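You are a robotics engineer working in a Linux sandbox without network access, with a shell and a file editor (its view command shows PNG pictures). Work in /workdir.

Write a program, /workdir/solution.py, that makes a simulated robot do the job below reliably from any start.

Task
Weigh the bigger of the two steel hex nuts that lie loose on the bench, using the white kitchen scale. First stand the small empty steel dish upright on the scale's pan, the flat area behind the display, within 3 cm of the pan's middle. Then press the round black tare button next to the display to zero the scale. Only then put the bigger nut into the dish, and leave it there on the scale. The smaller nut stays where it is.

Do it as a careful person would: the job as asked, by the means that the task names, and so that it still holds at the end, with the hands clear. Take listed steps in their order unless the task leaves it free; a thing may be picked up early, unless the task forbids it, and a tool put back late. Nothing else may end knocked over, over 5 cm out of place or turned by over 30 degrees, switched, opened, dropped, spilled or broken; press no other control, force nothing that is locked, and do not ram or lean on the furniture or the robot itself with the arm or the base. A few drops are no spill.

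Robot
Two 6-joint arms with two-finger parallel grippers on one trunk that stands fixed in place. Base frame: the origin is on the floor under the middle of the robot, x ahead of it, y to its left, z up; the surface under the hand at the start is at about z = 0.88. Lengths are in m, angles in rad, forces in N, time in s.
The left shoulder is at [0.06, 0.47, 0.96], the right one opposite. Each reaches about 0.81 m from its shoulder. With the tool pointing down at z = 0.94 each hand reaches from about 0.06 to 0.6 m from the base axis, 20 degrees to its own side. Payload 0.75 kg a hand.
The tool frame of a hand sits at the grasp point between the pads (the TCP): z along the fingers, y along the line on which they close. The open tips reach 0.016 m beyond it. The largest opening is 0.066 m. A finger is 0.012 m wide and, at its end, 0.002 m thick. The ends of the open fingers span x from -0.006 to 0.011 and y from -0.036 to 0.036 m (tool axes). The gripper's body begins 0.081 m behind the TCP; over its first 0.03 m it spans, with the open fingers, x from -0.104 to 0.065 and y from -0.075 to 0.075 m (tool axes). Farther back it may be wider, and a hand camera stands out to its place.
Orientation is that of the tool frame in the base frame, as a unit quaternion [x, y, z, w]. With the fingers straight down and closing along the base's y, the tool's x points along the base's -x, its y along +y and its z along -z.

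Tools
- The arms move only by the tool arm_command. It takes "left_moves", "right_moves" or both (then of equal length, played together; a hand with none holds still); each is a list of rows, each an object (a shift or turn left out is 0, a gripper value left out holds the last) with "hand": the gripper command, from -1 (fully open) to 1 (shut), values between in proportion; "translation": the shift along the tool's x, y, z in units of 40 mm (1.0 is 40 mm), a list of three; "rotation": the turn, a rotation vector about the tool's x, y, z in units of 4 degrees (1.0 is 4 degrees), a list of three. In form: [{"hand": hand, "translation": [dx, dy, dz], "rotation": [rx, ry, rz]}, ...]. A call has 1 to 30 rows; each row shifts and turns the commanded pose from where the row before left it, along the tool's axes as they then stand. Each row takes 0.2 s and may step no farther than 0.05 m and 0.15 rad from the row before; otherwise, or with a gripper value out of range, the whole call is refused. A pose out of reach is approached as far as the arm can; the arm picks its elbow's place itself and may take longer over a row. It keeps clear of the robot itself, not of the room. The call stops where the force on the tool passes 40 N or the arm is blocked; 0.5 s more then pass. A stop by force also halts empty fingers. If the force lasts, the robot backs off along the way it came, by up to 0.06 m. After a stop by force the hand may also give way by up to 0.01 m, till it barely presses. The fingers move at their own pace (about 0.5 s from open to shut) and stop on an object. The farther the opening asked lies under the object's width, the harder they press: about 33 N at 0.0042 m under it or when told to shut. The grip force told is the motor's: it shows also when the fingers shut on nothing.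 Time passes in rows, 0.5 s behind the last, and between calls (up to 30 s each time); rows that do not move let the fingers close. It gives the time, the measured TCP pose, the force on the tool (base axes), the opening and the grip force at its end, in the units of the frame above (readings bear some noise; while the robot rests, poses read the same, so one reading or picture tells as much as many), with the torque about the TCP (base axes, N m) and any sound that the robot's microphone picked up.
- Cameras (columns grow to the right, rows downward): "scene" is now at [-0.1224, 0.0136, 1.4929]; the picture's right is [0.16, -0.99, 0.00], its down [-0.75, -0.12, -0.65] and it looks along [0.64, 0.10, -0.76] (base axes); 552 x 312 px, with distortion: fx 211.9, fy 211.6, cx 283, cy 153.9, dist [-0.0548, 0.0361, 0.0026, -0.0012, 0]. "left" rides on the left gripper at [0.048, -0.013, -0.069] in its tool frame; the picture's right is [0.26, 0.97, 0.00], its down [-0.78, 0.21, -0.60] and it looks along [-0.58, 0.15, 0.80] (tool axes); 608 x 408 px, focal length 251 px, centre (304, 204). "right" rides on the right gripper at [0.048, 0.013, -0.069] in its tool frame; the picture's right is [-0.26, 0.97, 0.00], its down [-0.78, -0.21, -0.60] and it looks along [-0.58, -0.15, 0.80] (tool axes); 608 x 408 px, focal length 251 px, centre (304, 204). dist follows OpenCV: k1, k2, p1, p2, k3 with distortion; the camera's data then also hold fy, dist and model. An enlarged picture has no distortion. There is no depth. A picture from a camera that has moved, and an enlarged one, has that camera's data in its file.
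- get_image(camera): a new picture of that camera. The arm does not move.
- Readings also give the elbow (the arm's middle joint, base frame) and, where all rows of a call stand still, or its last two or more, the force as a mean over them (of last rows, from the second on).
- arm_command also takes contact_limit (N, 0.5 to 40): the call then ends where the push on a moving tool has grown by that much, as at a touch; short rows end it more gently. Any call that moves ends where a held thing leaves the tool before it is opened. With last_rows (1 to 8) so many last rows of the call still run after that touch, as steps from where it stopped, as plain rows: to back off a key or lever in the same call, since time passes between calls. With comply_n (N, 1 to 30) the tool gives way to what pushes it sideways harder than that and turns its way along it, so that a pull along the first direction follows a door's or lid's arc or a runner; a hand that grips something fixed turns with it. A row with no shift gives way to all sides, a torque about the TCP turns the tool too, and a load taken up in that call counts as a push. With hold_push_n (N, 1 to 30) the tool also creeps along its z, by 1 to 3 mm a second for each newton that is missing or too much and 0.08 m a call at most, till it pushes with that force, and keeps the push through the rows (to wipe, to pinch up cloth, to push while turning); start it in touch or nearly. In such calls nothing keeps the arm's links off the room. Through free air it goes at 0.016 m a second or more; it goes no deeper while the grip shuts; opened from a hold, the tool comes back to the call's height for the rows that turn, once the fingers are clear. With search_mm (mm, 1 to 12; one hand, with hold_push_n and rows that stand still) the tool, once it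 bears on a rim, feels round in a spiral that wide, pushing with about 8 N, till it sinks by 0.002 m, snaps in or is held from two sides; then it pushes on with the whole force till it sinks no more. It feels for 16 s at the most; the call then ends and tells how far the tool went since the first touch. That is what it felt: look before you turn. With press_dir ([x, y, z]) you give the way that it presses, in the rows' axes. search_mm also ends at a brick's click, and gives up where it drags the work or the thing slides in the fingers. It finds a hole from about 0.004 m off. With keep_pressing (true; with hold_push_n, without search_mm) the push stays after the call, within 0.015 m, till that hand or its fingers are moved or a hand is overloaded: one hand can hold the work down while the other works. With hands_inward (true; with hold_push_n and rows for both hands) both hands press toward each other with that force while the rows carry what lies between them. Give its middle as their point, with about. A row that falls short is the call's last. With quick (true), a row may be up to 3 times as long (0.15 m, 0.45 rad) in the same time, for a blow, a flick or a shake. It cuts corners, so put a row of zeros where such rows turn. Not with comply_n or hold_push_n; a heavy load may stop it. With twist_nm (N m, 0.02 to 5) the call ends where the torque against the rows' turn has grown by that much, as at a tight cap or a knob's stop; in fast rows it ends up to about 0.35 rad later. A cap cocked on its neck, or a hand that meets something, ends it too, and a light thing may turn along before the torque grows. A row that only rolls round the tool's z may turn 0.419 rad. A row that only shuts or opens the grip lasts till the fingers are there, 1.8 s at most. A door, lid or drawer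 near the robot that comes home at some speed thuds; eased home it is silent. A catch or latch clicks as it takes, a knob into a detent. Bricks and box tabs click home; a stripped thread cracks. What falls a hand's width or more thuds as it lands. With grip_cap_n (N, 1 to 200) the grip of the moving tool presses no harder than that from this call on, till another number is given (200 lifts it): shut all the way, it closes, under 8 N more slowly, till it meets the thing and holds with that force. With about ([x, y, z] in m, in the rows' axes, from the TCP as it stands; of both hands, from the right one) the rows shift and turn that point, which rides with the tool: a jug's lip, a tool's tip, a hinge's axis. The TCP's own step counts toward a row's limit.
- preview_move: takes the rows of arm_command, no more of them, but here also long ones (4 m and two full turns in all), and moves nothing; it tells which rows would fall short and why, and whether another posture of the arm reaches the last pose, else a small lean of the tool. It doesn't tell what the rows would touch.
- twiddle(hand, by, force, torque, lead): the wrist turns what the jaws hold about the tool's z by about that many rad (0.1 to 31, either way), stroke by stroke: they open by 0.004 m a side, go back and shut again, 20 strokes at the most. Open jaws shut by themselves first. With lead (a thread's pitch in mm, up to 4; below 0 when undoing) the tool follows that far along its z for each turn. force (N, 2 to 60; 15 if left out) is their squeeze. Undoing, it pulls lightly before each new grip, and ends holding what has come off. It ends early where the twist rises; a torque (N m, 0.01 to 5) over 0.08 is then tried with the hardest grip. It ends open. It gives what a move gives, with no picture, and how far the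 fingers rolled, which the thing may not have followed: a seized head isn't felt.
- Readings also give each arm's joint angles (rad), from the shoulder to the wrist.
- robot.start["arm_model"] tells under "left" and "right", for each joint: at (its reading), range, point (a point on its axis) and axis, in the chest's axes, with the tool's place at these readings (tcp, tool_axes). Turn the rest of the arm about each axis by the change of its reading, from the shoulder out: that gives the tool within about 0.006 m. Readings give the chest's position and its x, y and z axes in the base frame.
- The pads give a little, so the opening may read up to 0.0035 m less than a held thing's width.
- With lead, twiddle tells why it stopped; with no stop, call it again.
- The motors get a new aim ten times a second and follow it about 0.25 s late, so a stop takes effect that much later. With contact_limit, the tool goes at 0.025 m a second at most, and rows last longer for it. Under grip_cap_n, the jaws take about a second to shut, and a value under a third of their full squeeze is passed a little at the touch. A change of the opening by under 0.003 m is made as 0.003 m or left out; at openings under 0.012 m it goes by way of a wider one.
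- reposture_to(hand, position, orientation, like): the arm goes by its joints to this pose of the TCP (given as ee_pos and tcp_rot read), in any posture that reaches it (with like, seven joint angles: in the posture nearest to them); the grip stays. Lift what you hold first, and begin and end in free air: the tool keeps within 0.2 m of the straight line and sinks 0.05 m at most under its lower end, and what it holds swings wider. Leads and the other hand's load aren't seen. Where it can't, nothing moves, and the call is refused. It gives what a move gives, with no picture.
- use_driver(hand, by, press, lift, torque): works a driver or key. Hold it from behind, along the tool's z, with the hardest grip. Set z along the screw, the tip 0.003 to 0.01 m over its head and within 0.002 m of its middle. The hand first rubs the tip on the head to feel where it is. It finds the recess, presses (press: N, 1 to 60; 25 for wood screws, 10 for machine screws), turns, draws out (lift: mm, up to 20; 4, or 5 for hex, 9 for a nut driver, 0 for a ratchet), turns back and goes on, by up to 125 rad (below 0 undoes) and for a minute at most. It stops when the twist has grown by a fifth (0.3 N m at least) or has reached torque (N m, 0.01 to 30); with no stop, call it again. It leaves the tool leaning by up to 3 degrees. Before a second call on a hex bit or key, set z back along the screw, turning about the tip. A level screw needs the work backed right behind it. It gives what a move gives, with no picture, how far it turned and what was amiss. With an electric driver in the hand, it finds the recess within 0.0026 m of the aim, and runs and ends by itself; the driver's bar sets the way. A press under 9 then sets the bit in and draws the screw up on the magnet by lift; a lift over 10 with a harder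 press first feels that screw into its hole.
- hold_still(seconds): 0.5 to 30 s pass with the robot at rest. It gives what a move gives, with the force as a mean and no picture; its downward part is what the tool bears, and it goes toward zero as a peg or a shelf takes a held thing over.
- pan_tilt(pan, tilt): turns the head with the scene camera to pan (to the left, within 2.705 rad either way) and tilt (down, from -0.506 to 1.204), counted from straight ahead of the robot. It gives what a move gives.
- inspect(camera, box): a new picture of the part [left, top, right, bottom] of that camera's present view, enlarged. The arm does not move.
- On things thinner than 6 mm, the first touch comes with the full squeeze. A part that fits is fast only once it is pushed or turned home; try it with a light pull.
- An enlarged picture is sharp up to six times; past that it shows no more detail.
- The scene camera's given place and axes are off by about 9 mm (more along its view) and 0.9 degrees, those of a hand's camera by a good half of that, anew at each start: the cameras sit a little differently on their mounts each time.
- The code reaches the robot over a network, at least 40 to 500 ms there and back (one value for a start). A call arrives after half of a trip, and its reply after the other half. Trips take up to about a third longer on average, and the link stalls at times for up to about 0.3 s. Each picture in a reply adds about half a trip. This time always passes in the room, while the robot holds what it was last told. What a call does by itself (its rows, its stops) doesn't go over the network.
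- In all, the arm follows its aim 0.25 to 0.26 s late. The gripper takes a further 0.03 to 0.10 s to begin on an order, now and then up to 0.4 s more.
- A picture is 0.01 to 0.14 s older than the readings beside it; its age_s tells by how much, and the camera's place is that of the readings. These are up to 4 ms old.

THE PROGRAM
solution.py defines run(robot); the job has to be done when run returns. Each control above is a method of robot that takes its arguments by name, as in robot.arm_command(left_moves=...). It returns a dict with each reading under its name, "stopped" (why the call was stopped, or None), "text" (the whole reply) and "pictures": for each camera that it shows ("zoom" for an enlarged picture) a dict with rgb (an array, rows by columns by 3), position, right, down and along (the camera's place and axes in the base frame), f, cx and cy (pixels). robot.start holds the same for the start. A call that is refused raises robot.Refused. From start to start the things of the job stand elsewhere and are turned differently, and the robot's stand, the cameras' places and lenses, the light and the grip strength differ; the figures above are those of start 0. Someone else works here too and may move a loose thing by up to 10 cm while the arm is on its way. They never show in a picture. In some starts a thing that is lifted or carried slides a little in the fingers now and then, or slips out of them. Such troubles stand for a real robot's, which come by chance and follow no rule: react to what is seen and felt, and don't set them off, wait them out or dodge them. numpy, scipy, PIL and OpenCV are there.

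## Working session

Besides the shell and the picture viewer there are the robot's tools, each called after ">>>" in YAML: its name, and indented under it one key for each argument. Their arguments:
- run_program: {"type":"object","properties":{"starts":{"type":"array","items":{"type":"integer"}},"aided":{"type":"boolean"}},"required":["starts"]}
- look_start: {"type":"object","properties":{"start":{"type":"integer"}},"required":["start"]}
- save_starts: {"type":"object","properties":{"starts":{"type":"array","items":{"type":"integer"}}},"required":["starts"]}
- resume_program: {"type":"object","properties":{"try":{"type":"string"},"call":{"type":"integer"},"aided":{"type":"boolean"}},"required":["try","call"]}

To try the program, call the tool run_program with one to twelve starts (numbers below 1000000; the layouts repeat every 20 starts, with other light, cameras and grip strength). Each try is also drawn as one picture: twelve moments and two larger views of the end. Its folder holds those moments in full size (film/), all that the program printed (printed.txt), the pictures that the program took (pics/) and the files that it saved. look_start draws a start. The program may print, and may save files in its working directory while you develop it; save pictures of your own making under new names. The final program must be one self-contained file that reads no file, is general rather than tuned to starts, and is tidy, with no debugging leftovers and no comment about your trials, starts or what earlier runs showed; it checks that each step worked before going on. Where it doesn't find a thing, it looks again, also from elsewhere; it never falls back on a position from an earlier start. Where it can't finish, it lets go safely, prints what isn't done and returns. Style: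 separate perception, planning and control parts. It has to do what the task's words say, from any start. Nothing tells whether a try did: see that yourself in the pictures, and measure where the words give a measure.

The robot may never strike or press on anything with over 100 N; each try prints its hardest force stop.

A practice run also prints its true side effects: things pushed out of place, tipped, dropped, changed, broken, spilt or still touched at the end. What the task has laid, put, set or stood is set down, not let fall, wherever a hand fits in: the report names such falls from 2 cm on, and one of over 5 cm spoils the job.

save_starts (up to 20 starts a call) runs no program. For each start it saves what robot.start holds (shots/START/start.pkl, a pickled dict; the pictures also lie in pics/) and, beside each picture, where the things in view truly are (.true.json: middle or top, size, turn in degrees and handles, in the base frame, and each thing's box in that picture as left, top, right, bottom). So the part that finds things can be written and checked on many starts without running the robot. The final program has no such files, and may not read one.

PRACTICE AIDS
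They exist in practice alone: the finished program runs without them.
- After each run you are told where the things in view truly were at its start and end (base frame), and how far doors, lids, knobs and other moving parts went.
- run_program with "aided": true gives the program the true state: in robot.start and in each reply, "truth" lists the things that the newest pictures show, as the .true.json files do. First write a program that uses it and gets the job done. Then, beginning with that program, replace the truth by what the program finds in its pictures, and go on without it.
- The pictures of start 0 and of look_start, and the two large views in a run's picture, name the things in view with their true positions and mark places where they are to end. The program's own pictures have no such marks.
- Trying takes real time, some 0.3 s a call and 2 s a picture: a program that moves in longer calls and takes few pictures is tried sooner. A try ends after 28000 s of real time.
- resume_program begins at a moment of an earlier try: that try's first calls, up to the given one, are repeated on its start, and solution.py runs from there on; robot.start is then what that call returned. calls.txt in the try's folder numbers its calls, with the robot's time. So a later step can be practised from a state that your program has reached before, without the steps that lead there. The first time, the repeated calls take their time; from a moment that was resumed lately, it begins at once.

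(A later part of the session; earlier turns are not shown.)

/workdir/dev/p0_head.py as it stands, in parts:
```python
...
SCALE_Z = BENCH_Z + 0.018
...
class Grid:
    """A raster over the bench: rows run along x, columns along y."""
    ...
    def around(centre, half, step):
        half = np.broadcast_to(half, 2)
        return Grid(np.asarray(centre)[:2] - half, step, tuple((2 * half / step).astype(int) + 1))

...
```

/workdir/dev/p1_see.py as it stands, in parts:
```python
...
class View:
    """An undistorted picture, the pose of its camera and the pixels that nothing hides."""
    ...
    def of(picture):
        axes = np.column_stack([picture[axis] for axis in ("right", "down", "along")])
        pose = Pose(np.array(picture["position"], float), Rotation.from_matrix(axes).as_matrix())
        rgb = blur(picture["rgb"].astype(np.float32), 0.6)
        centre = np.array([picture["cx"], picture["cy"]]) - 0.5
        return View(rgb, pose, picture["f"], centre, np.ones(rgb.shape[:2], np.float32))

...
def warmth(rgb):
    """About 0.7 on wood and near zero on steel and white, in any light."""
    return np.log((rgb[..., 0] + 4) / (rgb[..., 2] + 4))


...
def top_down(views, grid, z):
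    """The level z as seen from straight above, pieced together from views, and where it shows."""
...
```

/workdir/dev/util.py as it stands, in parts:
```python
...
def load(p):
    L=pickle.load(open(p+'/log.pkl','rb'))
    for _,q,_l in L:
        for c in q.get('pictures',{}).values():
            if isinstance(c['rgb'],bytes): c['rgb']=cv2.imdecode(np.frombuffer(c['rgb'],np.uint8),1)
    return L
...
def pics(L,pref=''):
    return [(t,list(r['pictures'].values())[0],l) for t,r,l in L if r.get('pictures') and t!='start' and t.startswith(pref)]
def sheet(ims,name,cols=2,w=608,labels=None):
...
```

```bash
cd /workdir/dev; cat p0_head.py p1_see.py
```

```text
"""Weigh the bigger hex nut: dish onto the scale's pan, tare, nut into the dish.

The head camera finds the things and maps the bench's grain. Each hand camera is calibrated on
its own fingertips and located on that map, which corrects the arm's readings; the last
millimetres come from the outline of the thing itself. Lengths are in m, angles in rad.
"""
import math
from dataclasses import dataclass, replace

import cv2
import numpy as np
from scipy.optimize import least_squares
from scipy.spatial.transform import Rotation

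DEG = math.pi / 180
UP = np.array([0.0, 0.0, 1.0])
BENCH_Z = 0.88

# The scale's own frame lies in the middle of its top, x from the display towards the pan.
SCALE_HALF = np.array([0.110, 0.085])
SCALE_Z = BENCH_Z + 0.018
SCALE_PLATE = 0.004
PAN = np.array([0.018, 0.0, 0.0])
BUTTON = np.array([-0.086, -0.055, 0.003])
BUTTON_RADIUS = 0.0088
DISPLAY = np.array([-0.0845, 0.0, 0.0])
DISPLAY_HALF = np.array([0.012, 0.030])

DISH_RADIUS = 0.048
DISH_HEIGHT = 0.036
DISH_SLOPE = 13 * DEG

# Hex nuts: widths across the flats, and height and bore as shares of the width.
BIG_NUT, SMALL_NUT = 0.026, 0.0165
NUT_HEIGHT, NUT_BORE = 0.5, 0.45

# The fingertips in the tool frame: far corner, width, and the run of the far edge.
TIP_Z = 0.015
TIP_X = 0.0005
TIP_WIDTH = 0.0105
FINGER_EDGE = np.array([-0.3615, 0.1, -1.0])
MAX_OPENING = 0.066


class Trouble(Exception):
    """A step did not work; the job looks at the bench again and goes on from what it sees."""


# ==================================================================================== geometry

def turn(vector):
    return Rotation.from_rotvec(np.asarray(vector, float)).as_matrix()


def rotation_vector(matrix):
    return Rotation.from_matrix(matrix).as_rotvec()


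def unit(vectors):
    return vectors / np.linalg.norm(vectors, axis=-1, keepdims=True)


def heading(angle):
    return np.stack([np.cos(angle), np.sin(angle), np.zeros_like(angle)], -1)


def flat_distance(a, b):
    return float(np.linalg.norm((np.asarray(a) - b)[:2]))


@dataclass
class Pose:
    p: np.ndarray
    R: np.ndarray

    def __matmul__(self, other):
        if isinstance(other, Pose):
            return Pose(self @ other.p, self.R @ other.R)
        return np.asarray(other) @ self.R.T + self.p

    def inverse(self):
        return Pose(-self.R.T @ self.p, self.R.T)

    def nudged(self, change):
        """Shifted by change[:3] and turned about its own origin by change[3:], in outer axes."""
        return Pose(self.p + change[:3], turn(change[3:]) @ self.R)

    def shifted(self, shift):
        return Pose(self.p + shift, self.R)

    def change_to(self, other):
        return np.r_[other.p - self.p, rotation_vector(other.R @ self.R.T)]


class Outline:
    """Points on a thing's edges with the edges' directions, so that outside lies to the right."""

    def __init__(self, points, tangents):
        self.points, self.tangents = np.asarray(points, float), np.asarray(tangents, float)

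    def __add__(self, other):
        return Outline(np.vstack([self.points, other.points]),
                       np.vstack([self.tangents, other.tangents]))

    def __len__(self):
        return len(self.points)

    def placed(self, pose):
        return Outline(pose @ self.points, self.tangents @ pose.R.T)

    def flipped(self):
        return Outline(self.points, -self.tangents)

    @staticmethod
    def line(a, b, count, margin=0.0):
        along = np.linspace(margin, 1 - margin, count)[:, None]
        return Outline(a + along * (b - a), np.tile(unit(b - a), (count, 1)))

    @staticmethod
    def circle(radius, count, centre=0.0):
        angles = np.arange(count) * 2 * math.pi / count
        return Outline(centre + radius * heading(angles), heading(angles + math.pi / 2))

    @staticmethod
    def polygon(corners, count, margin):
        sides = [Outline.line(a, b, count, margin)
                 for a, b in zip(corners, np.roll(corners, -1, 0))]
        return sum(sides[1:], sides[0])

    @staticmethod
    def rectangle(half, count, margin, centre=0.0):
        signs = np.array([[1, -1, 0], [1, 1, 0], [-1, 1, 0], [-1, -1, 0]])
        return Outline.polygon(centre + signs * np.r_[half, 0], count, margin)


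@dataclass
class Grid:
    """A raster over the bench: rows run along x, columns along y."""
    origin: np.ndarray
    step: float
    shape: tuple

    @staticmethod
    def around(centre, half, step):
        half = np.broadcast_to(half, 2)
        return Grid(np.asarray(centre)[:2] - half, step, tuple((2 * half / step).astype(int) + 1))

    def place(self, cells, z):
        xy = self.origin + np.asarray(cells, float) * self.step
        return np.concatenate([xy, np.full(xy.shape[:-1] + (1,), z)], -1)

    def points(self, z):
        return self.place(np.moveaxis(np.indices(self.shape), 0, -1), z)


# ================================================================================== perception

def sample(image, pixels):
    pixels = np.clip(pixels, -1e4, 1e4).astype(np.float32)
    return cv2.remap(image, pixels[..., 0], pixels[..., 1], cv2.INTER_LINEAR,
                     borderMode=cv2.BORDER_REPLICATE)


def blur(image, sigma):
    return cv2.GaussianBlur(image, (0, 0), sigma)


def disc(radius):
    return cv2.getStructuringElement(cv2.MORPH_ELLIPSE, (2 * radius + 1,) * 2)


@dataclass
class View:
    """An undistorted picture, the pose of its camera and the pixels that nothing hides."""
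    rgb: np.ndarray
    pose: Pose
    f: float
    centre: np.ndarray
    clear: np.ndarray

    @staticmethod
    def of(picture):
        axes = np.column_stack([picture[axis] for axis in ("right", "down", "along")])
        pose = Pose(np.array(picture["position"], float), Rotation.from_matrix(axes).as_matrix())
        rgb = blur(picture["rgb"].astype(np.float32), 0.6)
        centre = np.array([picture["cx"], picture["cy"]]) - 0.5
        return View(rgb, pose, picture["f"], centre, np.ones(rgb.shape[:2], np.float32))

    def project(self, points):
        local = (points - self.pose.p) @ self.pose.R
        return self.centre + self.f * local[..., :2] / np.maximum(local[..., 2:], 1e-4)

    def on_level(self, pixels, z):
        flat = (np.asarray(pixels) - self.centre) / self.f
        rays = np.concatenate([flat, np.ones_like(flat[..., :1])], -1) @ self.pose.R.T
        return self.pose.p + rays * (z - self.pose.p[2]) / rays[..., 2:]

    def shows(self, pixels):
        inside = np.all((pixels > 1) & (pixels < np.array(self.rgb.shape[1::-1]) - 2), -1)
        return inside & (sample(self.clear, pixels.reshape(-1, *pixels.shape[-2:])) > 0.99
                         ).reshape(inside.shape)

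    def colours(self, points):
        """The picture's colours at a raster of points in the room, and which of them it shows."""
        pixels = self.project(points)
        return sample(self.rgb, pixels), self.shows(pixels)

    def pixels_per_m(self, point):
        return self.f / ((point - self.pose.p) @ self.pose.R[:, 2])

    def without_dark(self):
        """The same view with the robot's own black parts masked."""
        level = self.rgb.max(2)
        dark = (level < 0.42 * np.percentile(level, 80)).astype(np.uint8)
        _, labels, stats, _ = cv2.connectedComponentsWithStats(dark)
        big = (stats[:, cv2.CC_STAT_AREA] > 0.02 * dark.size)[labels] & (dark > 0)
        hidden = cv2.dilate(big.astype(np.uint8), disc(3))
        return replace(self, clear=self.clear * (hidden == 0))


def warmth(rgb):
    """About 0.7 on wood and near zero on steel and white, in any light."""
    return np.log((rgb[..., 0] + 4) / (rgb[..., 2] + 4))


def find_edges(view, outline, reach, signed):
    """The strongest edge within reach pixels of each outline point, across the outline.

    With signed, only edges count that are brighter in blue on the inside.
    Returns the edges' pixels, the outline's outward normals and the edges' contrasts.
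    """
    pixels = view.project(outline.points)
    along = unit(view.project(outline.points + 1e-4 * outline.tangents) - pixels)
    normals = along[:, ::-1] * [-1, 1]
    offsets = np.arange(-reach - 1, reach + 1.01, 0.5)
    across = pixels[:, None] + offsets[:, None] * normals[:, None]
    profile = sum(sample(view.rgb, across + k * along[:, None]) for k in (-1, 0, 1)) / 3
    step = (profile[:, :-2] - profile[:, 2:]) / (profile[:, :-2] + profile[:, 2:] + 20).mean(
        -1, keepdims=True) * 2
    contrast = step[..., 2] if signed else np.linalg.norm(step, axis=-1) / math.sqrt(3)
    shown = view.shows(across)
    contrast = np.where(shown[:, :-2] & shown[:, 2:], contrast, 0)
    offsets = offsets[1:-1]
    best = 1 + np.argmax(contrast[:, 1:-1] * (1 - 0.3 * (offsets[1:-1] / reach) ** 2), 1)
    before, peak, after = (contrast[np.arange(len(best)), best + k] for k in (-1, 0, 1))
    fine = np.clip(0.5 * (after - before) / np.maximum(2 * peak - before - after, 1e-6), -1, 1)
    found = pixels + (offsets[best] + 0.5 * fine)[:, None] * normals
    return found, normals, np.where(view.shows(pixels), np.maximum(peak, 1e-6), 0)


@dataclass
class Fit:
    change: np.ndarray
    shown: float
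    support: float


def fit_outline(model, spread, reaches, signed=False, faintest=0.025):
    """Finds the change of a model's numbers that lays its outline on a picture's edges.

    model(change) gives the view and the outline; spread says how far each number may be off.
    The fit tells which share of the outline is in view, and which share of that lies on edges.
    """
    spread = np.asarray(spread, float)
    scaled = np.zeros(len(spread))

    def misses(values):
        view, outline = model(values * spread)
        return np.sum((view.project(outline.points) - found) * normals, 1)

    for reach in reaches:
        found, normals, contrast = find_edges(*model(scaled * spread), reach, signed)
        usable = contrast > faintest
        for tolerance in np.array([0.6, 0.3, 0.2]) * reach:
            miss = misses(scaled)
            slopes = np.column_stack([(misses(scaled + 0.01 * axis) - miss) / 0.01
                                      for axis in np.eye(len(spread))])
            weights = usable / (1 + (miss / tolerance) ** 2) ** 2 / max(tolerance, 1.0) ** 2
            scaled = scaled - np.linalg.solve(
                slopes.T @ (weights[:, None] * slopes) + np.eye(len(spread)),
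                slopes.T @ (weights * miss) + scaled)
    on_edge = usable & (np.abs(misses(scaled)) < 0.5 * reaches[-1])
    shown = contrast > 0
    return Fit(scaled * spread, shown.mean(), on_edge.sum() / max(shown.sum(), 1))


# ---------------------------------------------------------------- the fingers and the bench map

def finger_corners(opening):
    """For each finger: the tip's near corner, its far corner and a point up the far edge."""
    corners = []
    for side in (-1, 1):
        far = np.array([TIP_X, side * opening / 2, TIP_Z])
        corners.append((far + [TIP_WIDTH, 0, 0], far, far + 0.014 * FINGER_EDGE * [1, side, 1]))
    return corners


def calibrate_on_fingers(view, opening):
    """The hand camera's true pose in the tool frame, or None; the view holds its nominal one."""
    (near_a, far_a, up_a), (near_b, far_b, up_b) = finger_corners(opening)
    fingers = [(Outline.line(near_a, far_a, 10, 0.2) + Outline.line(far_a, up_a, 14, 0.1)),
               (Outline.line(near_b, far_b, 10, 0.2) + Outline.line(far_b, up_b, 14, 0.1)).flipped()]
    dark = (1 - view.rgb.max(2) / (0.7 * np.percentile(view.rgb.max(2), 75))).clip(0, 0.5) * 2
    shifts = np.moveaxis(np.mgrid[-50:51, -50:51], 0, -1)
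    corners = []
    for finger, far in zip(fingers, (far_a, far_b)):
        pixels = view.project(finger.points)
        normals = unit(view.project(finger.points + 1e-4 * finger.tangents) - pixels)[:, ::-1] * [-1, 1]
        score = sum(sample(dark, shifts + pixel + 3 * normal) - sample(dark, shifts + pixel - 3 * normal)
                    for pixel, normal in zip(pixels, normals))
        corners.append(view.project(far) + shifts.reshape(-1, 2)[np.argmax(blur(score, 1.5))])
    shift = least_squares(lambda s: (view.project(np.array([far_a, far_b]) - s) - corners).ravel(),
                          np.zeros(3), x_scale=0.01).x
    rough = view.pose.shifted(shift)
    fit = fit_outline(lambda c: (replace(view, pose=rough.nudged(c)), fingers[0] + fingers[1]),
                      [0.003] * 3 + [0.6 * DEG] * 3, (5, 3, 2), signed=True, faintest=0.1)
    good = fit.support > 0.85 and np.linalg.norm(shift) < 0.03
    return rough.nudged(fit.change) if good else None


def top_down(views, grid, z):
    """The level z as seen from straight above, pieced together from views, and where it shows."""
    points = grid.points(z)
    image, shown = np.zeros(grid.shape + (3,), np.float32), np.zeros(grid.shape, bool)
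    for view in views:
        colours, here = view.colours(points)
        new = here & ~shown
        if (here & shown).sum() > 200:
            colours = colours * np.median(image[here & shown] / (colours[here & shown] + 1e-3), 0)
        image[new] = colours[new]
        shown |= here
    return image, shown


def wooden(image, shown):
    warm = warmth(blur(image, 1.0))
    bright = image[..., 0] > 0.3 * np.percentile(image[shown][:, 0], 75)
    other = shown & ~((warm > 0.45 * np.percentile(warm[shown], 70)) & bright)
    return shown & (cv2.morphologyEx(other.astype(np.uint8), cv2.MORPH_OPEN, disc(2)) == 0)


class BenchMap:
    """The knots and scratches of the bench, by which a hand camera finds its own pose."""
    PATCH = 9

    def __init__(self, views, grid):
        self.grid = grid
        self.grain, usable = self._grain(views)
        marks = cv2.cornerMinEigenVal(self.grain, 9)
        self.usable = usable
        self.marks = np.where(usable, marks, 0)

    def _grain(self, views):
        image, shown = top_down(views, self.grid, BENCH_Z)
        if shown.sum() < 1000:
            return np.zeros(self.grid.shape, np.float32), np.zeros(self.grid.shape, bool)
        wood = cv2.erode(wooden(image, shown).astype(np.uint8), disc(2)).astype(np.float32)
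        level = np.log(image[..., 1] + 10) * wood
        fine, coarse = (blur(level, s) / (blur(wood, s) + 1e-4) for s in (1.0, 4.0))
        usable = cv2.erode(wood, disc(self.PATCH - 3), borderValue=0) > 0
        return (np.tanh((fine - coarse) / 0.08) * wood).astype(np.float32), usable

    def _matches(self, view, search):
        """Marks on the bench, and the pixels at which the view shows them."""
        grain, usable = self._grain([view])
        points = self.grid.points(BENCH_Z)
        near = np.linalg.norm(points - view.pose.p, axis=-1) < 2.2 * (view.pose.p[2] - BENCH_Z) + 0.03
        marks = np.where(usable & near & self.usable, cv2.cornerMinEigenVal(grain, 9), 0)
        cells = np.argwhere((marks == cv2.dilate(marks, disc(6))) & (marks > 0))
        cells = cells[np.argsort(-marks[tuple(cells.T)])][:150]
        size, wide = self.PATCH, self.PATCH + search
        grain, known = np.pad(grain, size), np.pad(self.grain, wide)
        on_map, in_view = [], []
        for row, col in cells:
            score = cv2.matchTemplate(known[row:row + 2 * wide + 1, col:col + 2 * wide + 1],
                                      grain[row:row + 2 * size + 1, col:col + 2 * size + 1],
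                                      cv2.TM_CCOEFF_NORMED)
            r, c = np.unravel_index(np.argmax(score), score.shape)
            if score[r, c] > 0.6 and 0 < r < 2 * search and 0 < c < 2 * search:
                fine = [0.5 * (s[2] - s[0]) / max(2 * s[1] - s[0] - s[2], 1e-6)
                        for s in (score[r - 1:r + 2, c], score[r, c - 1:c + 2])]
                on_map.append(np.array([row + r, col + c]) - search + fine)
                in_view.append((row, col))
        return (self.grid.place(np.reshape(on_map, (-1, 2)), BENCH_Z),
                view.project(self.grid.place(np.reshape(in_view, (-1, 2)), BENCH_Z)))

    def _consensus(self, view, points, pixels):
        lens = np.array([[view.f, 0, view.centre[0]], [0, view.f, view.centre[1]], [0, 0, 1]])
        if len(points) < 6:
            return None
        found, rotation, shift, agree = cv2.solvePnPRansac(
            points, pixels, lens, None, iterationsCount=1500, reprojectionError=2.5,
            confidence=0.9999, flags=cv2.SOLVEPNP_AP3P)
        if not found or len(agree) < 6:
            return None
        return agree.ravel()

    def locate(self, view):
        """The true pose of the view's camera, or None if it shows too few known marks."""
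        spread = np.array([0.015] * 3 + [4 * DEG] * 3)
        scaled, guess = np.zeros(6), view.pose
        for search in (32, 8, 3):
            points, pixels = self._matches(view, search)
            agree = self._consensus(view, points, pixels)
            if agree is None:
                return None

            def misses(values):
                trial = replace(view, pose=guess.nudged(values * spread))
                return np.r_[(trial.project(points[agree]) - pixels[agree]).ravel() / 0.7, values]

            fit = least_squares(misses, scaled, loss="soft_l1", f_scale=1.5)
            scaled = fit.x
            view = replace(view, pose=guess.nudged(scaled * spread))
        doubt = np.sqrt(np.diag(np.linalg.inv(fit.jac.T @ fit.jac))) * spread
        self.info = (len(agree), len(points), np.round(doubt[:3] * 1000, 1), np.round(doubt[3:] / DEG, 2))
        sure = len(agree) >= 10 and doubt[3:].max() < 1.0 * DEG and np.abs(scaled).max() < 3.5
        return view.pose if sure else None
```

```bash
cd /workdir/dev; cat p2_things.py p3_plan.py p4_ctrl.py
```

```text
# ------------------------------------------------------------------------------------ the things

def upright(position, yaw=0.0):
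    return Pose(np.array(position, float), turn(UP * yaw))


def edge_field(image, shown):
    """Edge directions as doubled angles, each with a length that saturates at 1."""
    level = np.log(image + 10)
    along_x, along_y = (cv2.Sobel(level, cv2.CV_32F, *order, scale=1 / 8) for order in ((0, 1), (1, 0)))
    xx, yy, xy = ((a * b).mean(2) for a, b in
                  ((along_x, along_x), (along_y, along_y), (along_x, along_y)))
    weight = cv2.erode(shown.astype(np.float32), disc(2)) / (xx + yy + 0.02 ** 2)
    return (xx - yy) * weight, 2 * xy * weight


def outline_scores(field, grid, outline):
    """How well the outline lies on the field's edges, for each place of its middle."""
    cells = np.rint(outline.points[:, :2] / grid.step).astype(int)
    size = np.abs(cells).max()
    across = 2 * np.arctan2(outline.tangents[:, 1], outline.tangents[:, 0]) + math.pi
    score = 0
    for part, weights in zip(field, (np.cos(across), np.sin(across))):
        kernel = np.zeros((2 * size + 1,) * 2, np.float32)
        np.add.at(kernel, tuple((cells + size).T), weights / len(outline))
        score = score + cv2.filter2D(part, -1, kernel, borderType=cv2.BORDER_CONSTANT)
    return score


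def peaks(score, spacing, least, count):
    cells = np.argwhere((score == cv2.dilate(score, disc(spacing))) & (score > least))
    return cells[np.argsort(-score[tuple(cells.T)])][:count]


def steely(view, points):
    """Whether the view shows bare steel at most of these points."""
    colours, shown = view.colours(points[None])
    return shown.any() and np.median(warmth(colours[shown])) < 0.33


def scale_outline(scale, eye):
    """The scale's edges, display and button as seen from eye, with white on the inside."""
    edges = Outline.rectangle(SCALE_HALF, 24, 0.13)
    facing = np.sum(np.cross(edges.tangents, UP) * (scale.inverse() @ eye - edges.points), 1) > 0
    edges.points[facing, 2] -= SCALE_PLATE
    panel = (Outline.rectangle(DISPLAY_HALF, 6, 0.15, DISPLAY)
             + Outline.circle(BUTTON_RADIUS, 12, BUTTON * [1, 1, 0.6]))
    return (edges + panel.flipped()).placed(scale)


def fit_scale(view, scale, reach):
    """The scale's pose refined on a view, or None if it is not within reach (m) of there."""
    def moved(change):
        return upright(scale.p + [change[0], change[1], 0], yaw_of(scale) + change[2])

    pixels = reach * view.pixels_per_m(scale.p)
    fit = fit_outline(lambda c: (view, scale_outline(moved(c), view.pose.p)),
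                      [reach, reach, 10 * reach], (pixels, pixels / 2, 5, 4), signed=True)
    return moved(fit.change) if fit.shown > 0.3 and fit.support > 0.6 else None


def yaw_of(pose):
    return math.atan2(pose.R[1, 0], pose.R[0, 0])


def find_scale(views, area):
    """A rough pose of the white slab of the scale's size, or None."""
    grid = replace(area, step=2 * area.step, shape=tuple(n // 2 for n in area.shape))
    image, shown = top_down(views, grid, SCALE_Z)
    white = shown & (warmth(image) < 0.3) & (image[..., 2] > 1.15 * np.median(image[shown][:, 2]))
    white = cv2.morphologyEx(white.astype(np.uint8), cv2.MORPH_OPEN, disc(5))
    contours = cv2.findContours(white, cv2.RETR_EXTERNAL, cv2.CHAIN_APPROX_NONE)[0]
    for contour in sorted(contours, key=cv2.contourArea, reverse=True):
        corners = grid.place(cv2.boxPoints(cv2.minAreaRect(contour))[:, ::-1], SCALE_Z)
        short, long = sorted((corners[1] - corners[0], corners[2] - corners[1]), key=np.linalg.norm)
        if np.abs(np.linalg.norm([long, short], axis=1) - 2 * SCALE_HALF).max() > 0.03:
            continue
        poses = [upright(corners.mean(0), math.atan2(*way[1::-1])) for way in (long, -long)]
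        darkest = [sample(image[..., 2], ((pose @ (Grid.around(BUTTON, 0.015, 0.002).points(0)))[..., 1::-1]
                                          - grid.origin[::-1]) / grid.step).min() for pose in poses]
        return poses[int(np.argmin(darkest))]
    return None


def mount_from_scale(view, scale):
    """How the view's camera truly sits on its mount, given that the scale lies level, or None."""
    def model(change):
        moved = upright(scale.p + [change[6], change[7], 0], yaw_of(scale) + change[8])
        return (replace(view, pose=view.pose @ Pose(change[:3], turn(change[3:6]))),
                scale_outline(moved, view.pose.p))

    fit = fit_outline(model, [0.005, 0.005, 0.009] + [0.7 * DEG] * 3 + [0.05, 0.05, 0.1],
                      (8, 4, 3, 2, 2), signed=True)
    return Pose(fit.change[:3], turn(fit.change[3:6])) if fit.support > 0.7 else None


def read_display(view, scale):
    """True if the display shows zero, False if it shows another weight, None if it can't be read."""
    grid = Grid.around(DISPLAY, DISPLAY_HALF - 0.0008, 0.00025)
    colours, shown = view.colours(scale @ grid.points(0))
    if not shown.all():
        return None
    level = colours[::-1, ::-1, 1]
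    ink = (level < 0.55 * np.median(level)).astype(np.uint8)
    _, labels, stats, _ = cv2.connectedComponentsWithStats(ink)
    glyphs = sorted((k for k in range(1, len(stats)) if stats[k, cv2.CC_STAT_AREA] > 60),
                    key=lambda k: stats[k, cv2.CC_STAT_LEFT])
    if len(glyphs) < 2:
        return None
    left, top, width, height, _ = stats[glyphs[0]]
    digit = labels[top:top + height, left:left + width] == glyphs[0]
    hollow = not digit[height // 4:3 * height // 4, width // 2].any()
    closed = digit[height // 2, :width // 2].any() and digit[height // 2, width // 2:].any()
    return bool(len(glyphs) == 2 and width < height and hollow and closed)


RIM = Outline.circle(DISH_RADIUS, 72)


def fit_dish(view, rim, spread, reach):
    """The pose of the dish's rim refined on a view, or None; spread is for its place and lean."""
    pixels = max(reach * view.pixels_per_m(rim.p), 4)
    fit = fit_outline(lambda c: (view, RIM.placed(rim.nudged(np.r_[c, 0]))), spread,
                      (pixels, max(pixels / 2, 4), 4, 3))
    rim = rim.nudged(np.r_[fit.change, 0])
    inside = rim @ Outline.circle(0.8 * DISH_RADIUS, 24).points
    good = fit.shown > 0.2 and fit.support > 0.7 and steely(view, inside)
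    return rim if good else None


def dish_candidates(views, area, base):
    """Places where the views show a ring of the rim's size, for a dish that stands on base."""
    grid = replace(area, step=0.002, shape=tuple(int(n * area.step / 0.002) for n in area.shape))
    field = edge_field(*top_down(views, grid, base + DISH_HEIGHT))
    score = outline_scores(field, grid, RIM)
    return [(score[tuple(cell)], upright(grid.place(cell, base + DISH_HEIGHT)))
            for cell in peaks(score, 10, 0.22, 3)]


@dataclass
class Nut:
    """The pose of the top face, its x across two flats, and the width across the flats."""
    top: Pose
    width: float

    @property
    def height(self):
        return self.width * NUT_HEIGHT

    def outline(self):
        corners = heading((np.arange(6) - 0.5) * 60 * DEG) * self.width / math.sqrt(3)
        return (Outline.polygon(corners, 7, 0.16)
                + Outline.polygon(corners * NUT_BORE, 3, 0.25).flipped()).placed(self.top)


def fit_nut(view, nut, spread, reach):
    """The nut refined on a view, or None; spread is for its x, y, z and width."""
    def changed(change):
        return Nut(nut.top.nudged(np.r_[change[:3], 0, 0, change[4]]), nut.width + change[3])

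    pixels = max(reach * view.pixels_per_m(nut.top.p), 3)
    fit = fit_outline(lambda c: (view, changed(c).outline()), list(spread) + [10 * DEG],
                      (pixels, max(pixels / 2, 3), 3, 2))
    nut = changed(fit.change)
    face = nut.top @ Outline.circle(0.38 * nut.width, 18).points
    good = fit.shown > 0.5 and fit.support > 0.7 and steely(view, face)
    return nut if good else None


def nut_candidates(views, area, base, width):
    """Places where the views show a hexagon of that width with its bore, for a nut on base."""
    z = base + width * NUT_HEIGHT
    field = edge_field(*top_down(views, area, z))
    yaws = np.arange(6) * 10 * DEG
    scores = np.array([outline_scores(field, area, Nut(upright([0, 0, 0], yaw), width).outline())
                       for yaw in yaws])
    best = scores.max(0)
    return [(best[row, col], Nut(upright(area.place((row, col), z), yaws[scores[:, row, col].argmax()]), width))
            for row, col in peaks(best, int(0.008 / area.step), 0.25, 4)]


# ==================================================================================== planning

class Chain:
    """An arm's kinematics, from the model that the robot gives."""

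    def __init__(self, model, chest):
        self.used = [k for k, axis in enumerate(model["axis"]) if np.any(axis)]
        self.rest, self.axes, points, self.limits = (
            np.array(model[key], float)[self.used] for key in ("at", "axis", "point", "range"))
        self.axes, self.points = unit(self.axes), points + chest
        self.tool = Pose(np.add(model["tcp"], chest),
                         Rotation.from_matrix(np.transpose(model["tool_axes"])).as_matrix())
        self.shoulder, elbow, wrist = self.points[[1, 2, 4]]
        self.span = np.linalg.norm(elbow - self.shoulder) + np.linalg.norm(wrist - elbow)
        self.wrist = self.tool.inverse() @ wrist

    def forward(self, joints):
        """The tool's pose and its Jacobian."""
        frame, axes, points = Pose(np.zeros(3), np.eye(3)), [], []
        for axis, point, R in zip(self.axes, self.points, turn(self.axes * (joints - self.rest)[:, None])):
            axes.append(frame.R @ axis)
            points.append(frame @ point)
            frame = frame @ Pose(point - R @ point, R)
        pose = frame @ self.tool
        return pose, np.hstack([np.cross(axes, pose.p - points), axes]).T

    def solve(self, pose, joints):
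        """The joint angles near these that bring the tool as close to the pose as can be."""
        for _ in range(40):
            reached, jacobian = self.forward(joints)
            miss = reached.change_to(pose)
            if np.abs(miss).max() < 1e-5:
                break
            step = np.linalg.solve(jacobian.T @ jacobian + 1e-4 * np.eye(6), jacobian.T @ miss)
            joints = joints + step / max(1, np.abs(step).max() / 0.4)
        return joints

    def stretch(self, pose):
        """The wrist's distance from the shoulder, as a share of the most that the arm gives."""
        return np.linalg.norm(pose @ self.wrist - self.shoulder) / self.span

    def bearing(self, point):
        return math.atan2(*(point - self.shoulder)[1::-1])


def tool_axes(yaw, pitch=0.0):
    """Fingers down and closing across the heading yaw, their tips swung forward by pitch."""
    return turn(UP * yaw) @ turn([0, -pitch, 0]) @ np.diag([-1.0, 1.0, -1.0])


def holding(local_point, point, axes):
    """The tool's pose with these axes that has its local_point at point."""
    return Pose(point - axes @ local_point, axes)


# ===================================================================================== control

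class Link:
    """The robot's controls, and its latest readings."""

    def __init__(self, robot):
        self.robot = robot
        self.readings = dict(robot.start)

    def call(self, control, **arguments):
        try:
            reply = getattr(self.robot, control)(**arguments)
        except self.robot.Refused as refusal:
            raise Trouble(f"the robot refused {control}: {refusal}") from refusal
        self.readings.update(reply)
        return reply

    def picture(self, camera, box=None):
        if box is None:
            return self.call("get_image", camera=camera)["pictures"][camera]
        return self.call("inspect", camera=camera, box=[int(round(v)) for v in box])["pictures"]["zoom"]


class Arm:
    """One arm, moved in the bench's true frame, with its joints' friction made up for."""
    FRICTION = np.array([0.22, 0.62, 0.5, 0.15, 0.3, 0.25]) * DEG
    ROW_SHIFT, ROW_TURN, MOST_ROWS = 0.04, 4 * DEG, 30

    def __init__(self, link, side):
        self.link, self.side = link, side
        self.chain = Chain(link.readings["arm_model"][side], link.readings["chest position"])
        self.error = np.zeros(6)
        self.commanded = self.read_pose
        self.slack = np.zeros(6)

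    def reading(self, name):
        return self.link.readings[f"{self.side}_{name}"]

    @property
    def read_pose(self):
        return Pose(np.array(self.reading("ee_pos"), float),
                    Rotation.from_quat(self.reading("tcp_rot")).as_matrix())

    @property
    def pose(self):
        return self.read_pose.nudged(self.error)

    @property
    def joints(self):
        return np.array(self.reading("joint angles"))[self.chain.used]

    @property
    def opening(self):
        return self.reading("width")

    def correct(self, true_pose):
        self.error = self.read_pose.change_to(true_pose)

    def as_read(self, true_pose):
        return true_pose.nudged(-self.error)

    def _commands(self, targets, step):
        """Commanded poses, a row apart, that take the arm straight from target to target."""
        here = self.read_pose
        joints = self.chain.solve(here, self.joints)
        lag = self.chain.solve(self.commanded, joints) - joints - self.FRICTION * self.slack
        slack, commands = self.slack, []
        for target in map(self.as_read, targets):
            change = here.change_to(target)
            count = math.ceil(max(np.linalg.norm(change[:3]) / step,
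                                  np.linalg.norm(change[3:]) / (3.3 * step), 1))
            for share in np.arange(1, count + 1) / count:
                following = self.chain.solve(here.nudged(change * share), joints)
                slack = np.clip(slack + (following - joints) / (0.08 * DEG), -1, 1)
                joints = following
                commands.append((self.chain.forward(joints + lag + self.FRICTION * slack)[0], slack))
            here = target
        return commands

    def _play(self, commands, opening=None, **options):
        """Sends commanded poses as rows; returns why the robot stopped, or None."""
        for first in range(0, len(commands), self.MOST_ROWS):
            batch, rows, before = commands[first:first + self.MOST_ROWS], [], self.commanded
            for pose, _ in batch:
                step = before.inverse() @ pose
                rows.append({"translation": (step.p / self.ROW_SHIFT).round(5).tolist(),
                             "rotation": (rotation_vector(step.R) / self.ROW_TURN).round(5).tolist()})
                before = pose
            if opening is not None:
                rows[0]["hand"] = float(np.clip(1 - 2 * opening / MAX_OPENING, -1, 1))
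            reply = self.link.call("arm_command", **{f"{self.side}_moves": rows}, **options)
            short = [key for key in reply if "out of reach" in key]
            if reply["stopped"] or short:
                self.commanded, self.slack = self.read_pose, np.zeros(6)
                return reply["stopped"] or short[0]
            self.commanded, self.slack = batch[-1]
        return None

    def move(self, *targets, step=0.022, opening=None):
        commands = self._commands(targets, step)
        stopped = self._play(commands + commands[-1:], opening)
        if stopped:
            raise Trouble(f"the {self.side} arm was stopped ({stopped})")

    def settle(self, target, within=0.001, tries=3):
        """Corrects what a move left over."""
        for _ in range(tries):
            if np.linalg.norm(self.pose.p - target.p) > within:
                self.move(target)

    def grip(self, opening):
        self._play([(self.commanded, self.slack)] * 3, opening)

    def feel(self, target, force):
        """Creeps towards target; True if it met something that pushed back with that force."""
        return self._play(self._commands([target], 0.0015), contact_limit=force) is not None
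```

```bash
cd /workdir/dev; cat wrap.py util.py probe3.py; ls; ls ../runs
```

```text
# ---- development wrapper
import pickle as _pickle, time as _time
class _Rec:
    def __init__(s,r): s._r=r; s.start=r.start; s.Refused=r.Refused; s.log=[('start',r.start,r.start)]; s.last=r.start; s.tag=''
    def __getattr__(s,n):
        f=getattr(s._r,n)
        def g(**k):
            r=f(**k)
            if 'left_ee_pos' in r: s.last=r
            q={a:b for a,b in r.items() if a not in('text',)}; q['args']=k; q['call']=n
            s.log.append((s.tag or n,q,{a:b for a,b in s.last.items() if a not in('text','pictures','truth','arm_model')})); return r
        return g
_run=run
def run(robot):
    r=_Rec(robot); np.set_printoptions(suppress=True,precision=4,linewidth=200)
    try: _run(r)
    finally:
        for _,q,_l in r.log:
            for p in q.get('pictures',{}).values():
                if isinstance(p['rgb'],np.ndarray) and q is not robot.start: p['rgb']=cv2.imencode('.png',p['rgb'])[1].tobytes()
        _pickle.dump(r.log,open('log.pkl','wb'))
import pickle,numpy as np,cv2,glob
def load(p):
    L=pickle.load(open(p+'/log.pkl','rb'))
    for _,q,_l in L:
        for c in q.get('pictures',{}).values():
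            if isinstance(c['rgb'],bytes): c['rgb']=cv2.imdecode(np.frombuffer(c['rgb'],np.uint8),1)
    return L
def truth(s):
    import json
    T={}
    for c in ['scene','left','right']:
        for t in json.load(open(f'/workdir/shots/{s%20}/pics/000_{c}.true.json'))['things']: T.setdefault(t['name'],t)
    sc=T['kitchen scale']['centre']; T.setdefault('m-ten hex nut',{'centre':[sc[0]+.02,sc[1]+.25,.884],'yaw':-90})
    return T
def pics(L,pref=''):
    return [(t,list(r['pictures'].values())[0],l) for t,r,l in L if r.get('pictures') and t!='start' and t.startswith(pref)]
def sheet(ims,name,cols=2,w=608,labels=None):
    out=[]
    for i,im in enumerate(ims):
        if im.ndim==2: im=np.dstack([im]*3)
        im=np.ascontiguousarray(np.clip(im,0,255).astype(np.uint8)[:,:,::-1])
        if w: im=cv2.resize(im,(w,int(im.shape[0]*w/im.shape[1])),interpolation=cv2.INTER_AREA if w<im.shape[1] else cv2.INTER_CUBIC)
        if labels: cv2.putText(im,str(labels[i]),(4,14),0,0.5,(255,0,0),1,cv2.LINE_AA)
        out.append(im)
    W=max(o.shape[1] for o in out); rows=[]
    for i in range(0,len(out),cols):
        r=out[i:i+cols]; H=max(o.shape[0] for o in r)
        r=[np.pad(o,((0,H-o.shape[0]),(0,W-o.shape[1]),(0,0))) for o in r]
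        r+=[np.zeros((H,W,3),np.uint8)]*(cols-len(r)); rows.append(np.hstack(r))
    cv2.imwrite('/workdir/dev/'+name+'.png',np.vstack(rows))

def boxfor(v,pts):
    px=v.project(np.array(pts)); return np.r_[px.min(0),px.max(0)]
def run(robot):
    L=Link(robot); arms={h:Arm(L,h) for h in('left','right')}
    L.call('pan_tilt',pan=0.0,tilt=0.9)
    for h,sg in(('left',1),('right',-1)):
        T=Pose(np.array([.33,.25*sg,1.17]),tool_axes(0)); arms[h].move(T); print('park',T.change_to(arms[h].pose)*1000)
    robot.tag='scene'; v=View.of(L.picture('scene')); tiles=[]
    for y in(.25,-.25):
        robot.tag='tile'; tiles.append(View.of(L.picture('scene',boxfor(v,[[x,y+d,.88] for x in(.2,.62) for d in(-.24,.24)]))))
    area=Grid.around([.39,0],[.22,.55],.001)
    sc=find_scale(tiles,area)
    robot.tag='scale'; L.picture('scene',boxfor(v,[sc@np.array([a,b,0]) for a in(-.135,.135) for b in(-.1,.1)]))
    robot.tag='dish'
    for s,d in dish_candidates(tiles,area,BENCH_Z)[:1]: L.picture('scene',boxfor(v,[d.p+[a,b,0] for a in(-.09,.09) for b in(-.09,.09)]))
    robot.tag='nut'
    for s,d in nut_candidates(tiles,area,BENCH_Z,BIG_NUT)[:1]: L.picture('scene',boxfor(v,[d.top.p+[a,b,0] for a in(-.09,.09) for b in(-.09,.09)]))
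a.png
fing.pkl
fing.py
fing2.py
fing3.py
hands.png
kin.py
lay.py
p0_head.py
p1_see.py
p2_things.py
p3_plan.py
p4_ctrl.py
probe3.py
probe_base.py
scenes0.png
scenes1.png
t_det0.py
t_fing.py
t_geo.py
util.py
wrap.py
z.png
002_start0
003_start0
003_start7
007_start1
007_start2
008_start10
008_start11
008_start12
008_start15
008_start17
008_start19
008_start3
008_start4
008_start5
008_start6
008_start8
008_start9
```

```bash
cd /workdir/dev; cat > lib.py <<'E'
import sys
src=''.join(open('/workdir/dev/'+f).read() for f in ['p0_head.py','p1_see.py','p2_things.py','p3_plan.py','p4_ctrl.py'])
import types
_m=types.ModuleType('sol'); sys.modules['sol']=_m
open('/tmp/sol_cat.py','w').write(src)
exec(compile(src,'/tmp/sol_cat.py','exec'),_m.__dict__)
globals().update({k:v for k,v in _m.__dict__.items() if not k.startswith('__')})
sol=_m
from util import *
np.set_printoptions(suppress=True,precision=4,linewidth=200)
E
cat > t1.py <<'E'
from lib import *
ims=[];lab=[]
for s in [3,5,6,8,10,11,15,4]:
    L=load(f'../runs/008_start{s}')
    tiles=[View.of(p) for t,p,l in pics(L,'tile')]
    area=Grid.around([.39,0],[.22,.55],.002)
    im,sh=top_down(tiles,area,SCALE_Z)
    white = sh & (warmth(im) < 0.3) & (im[..., 2] > 1.15 * np.median(im[sh][:, 2]))
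    ims+=[im[::-1,::-1],white[::-1,::-1]*255.]; lab+=[s,s]
sheet(ims,'a',2,551,lab)
E
python t1.py
```

```text
(no output)
```

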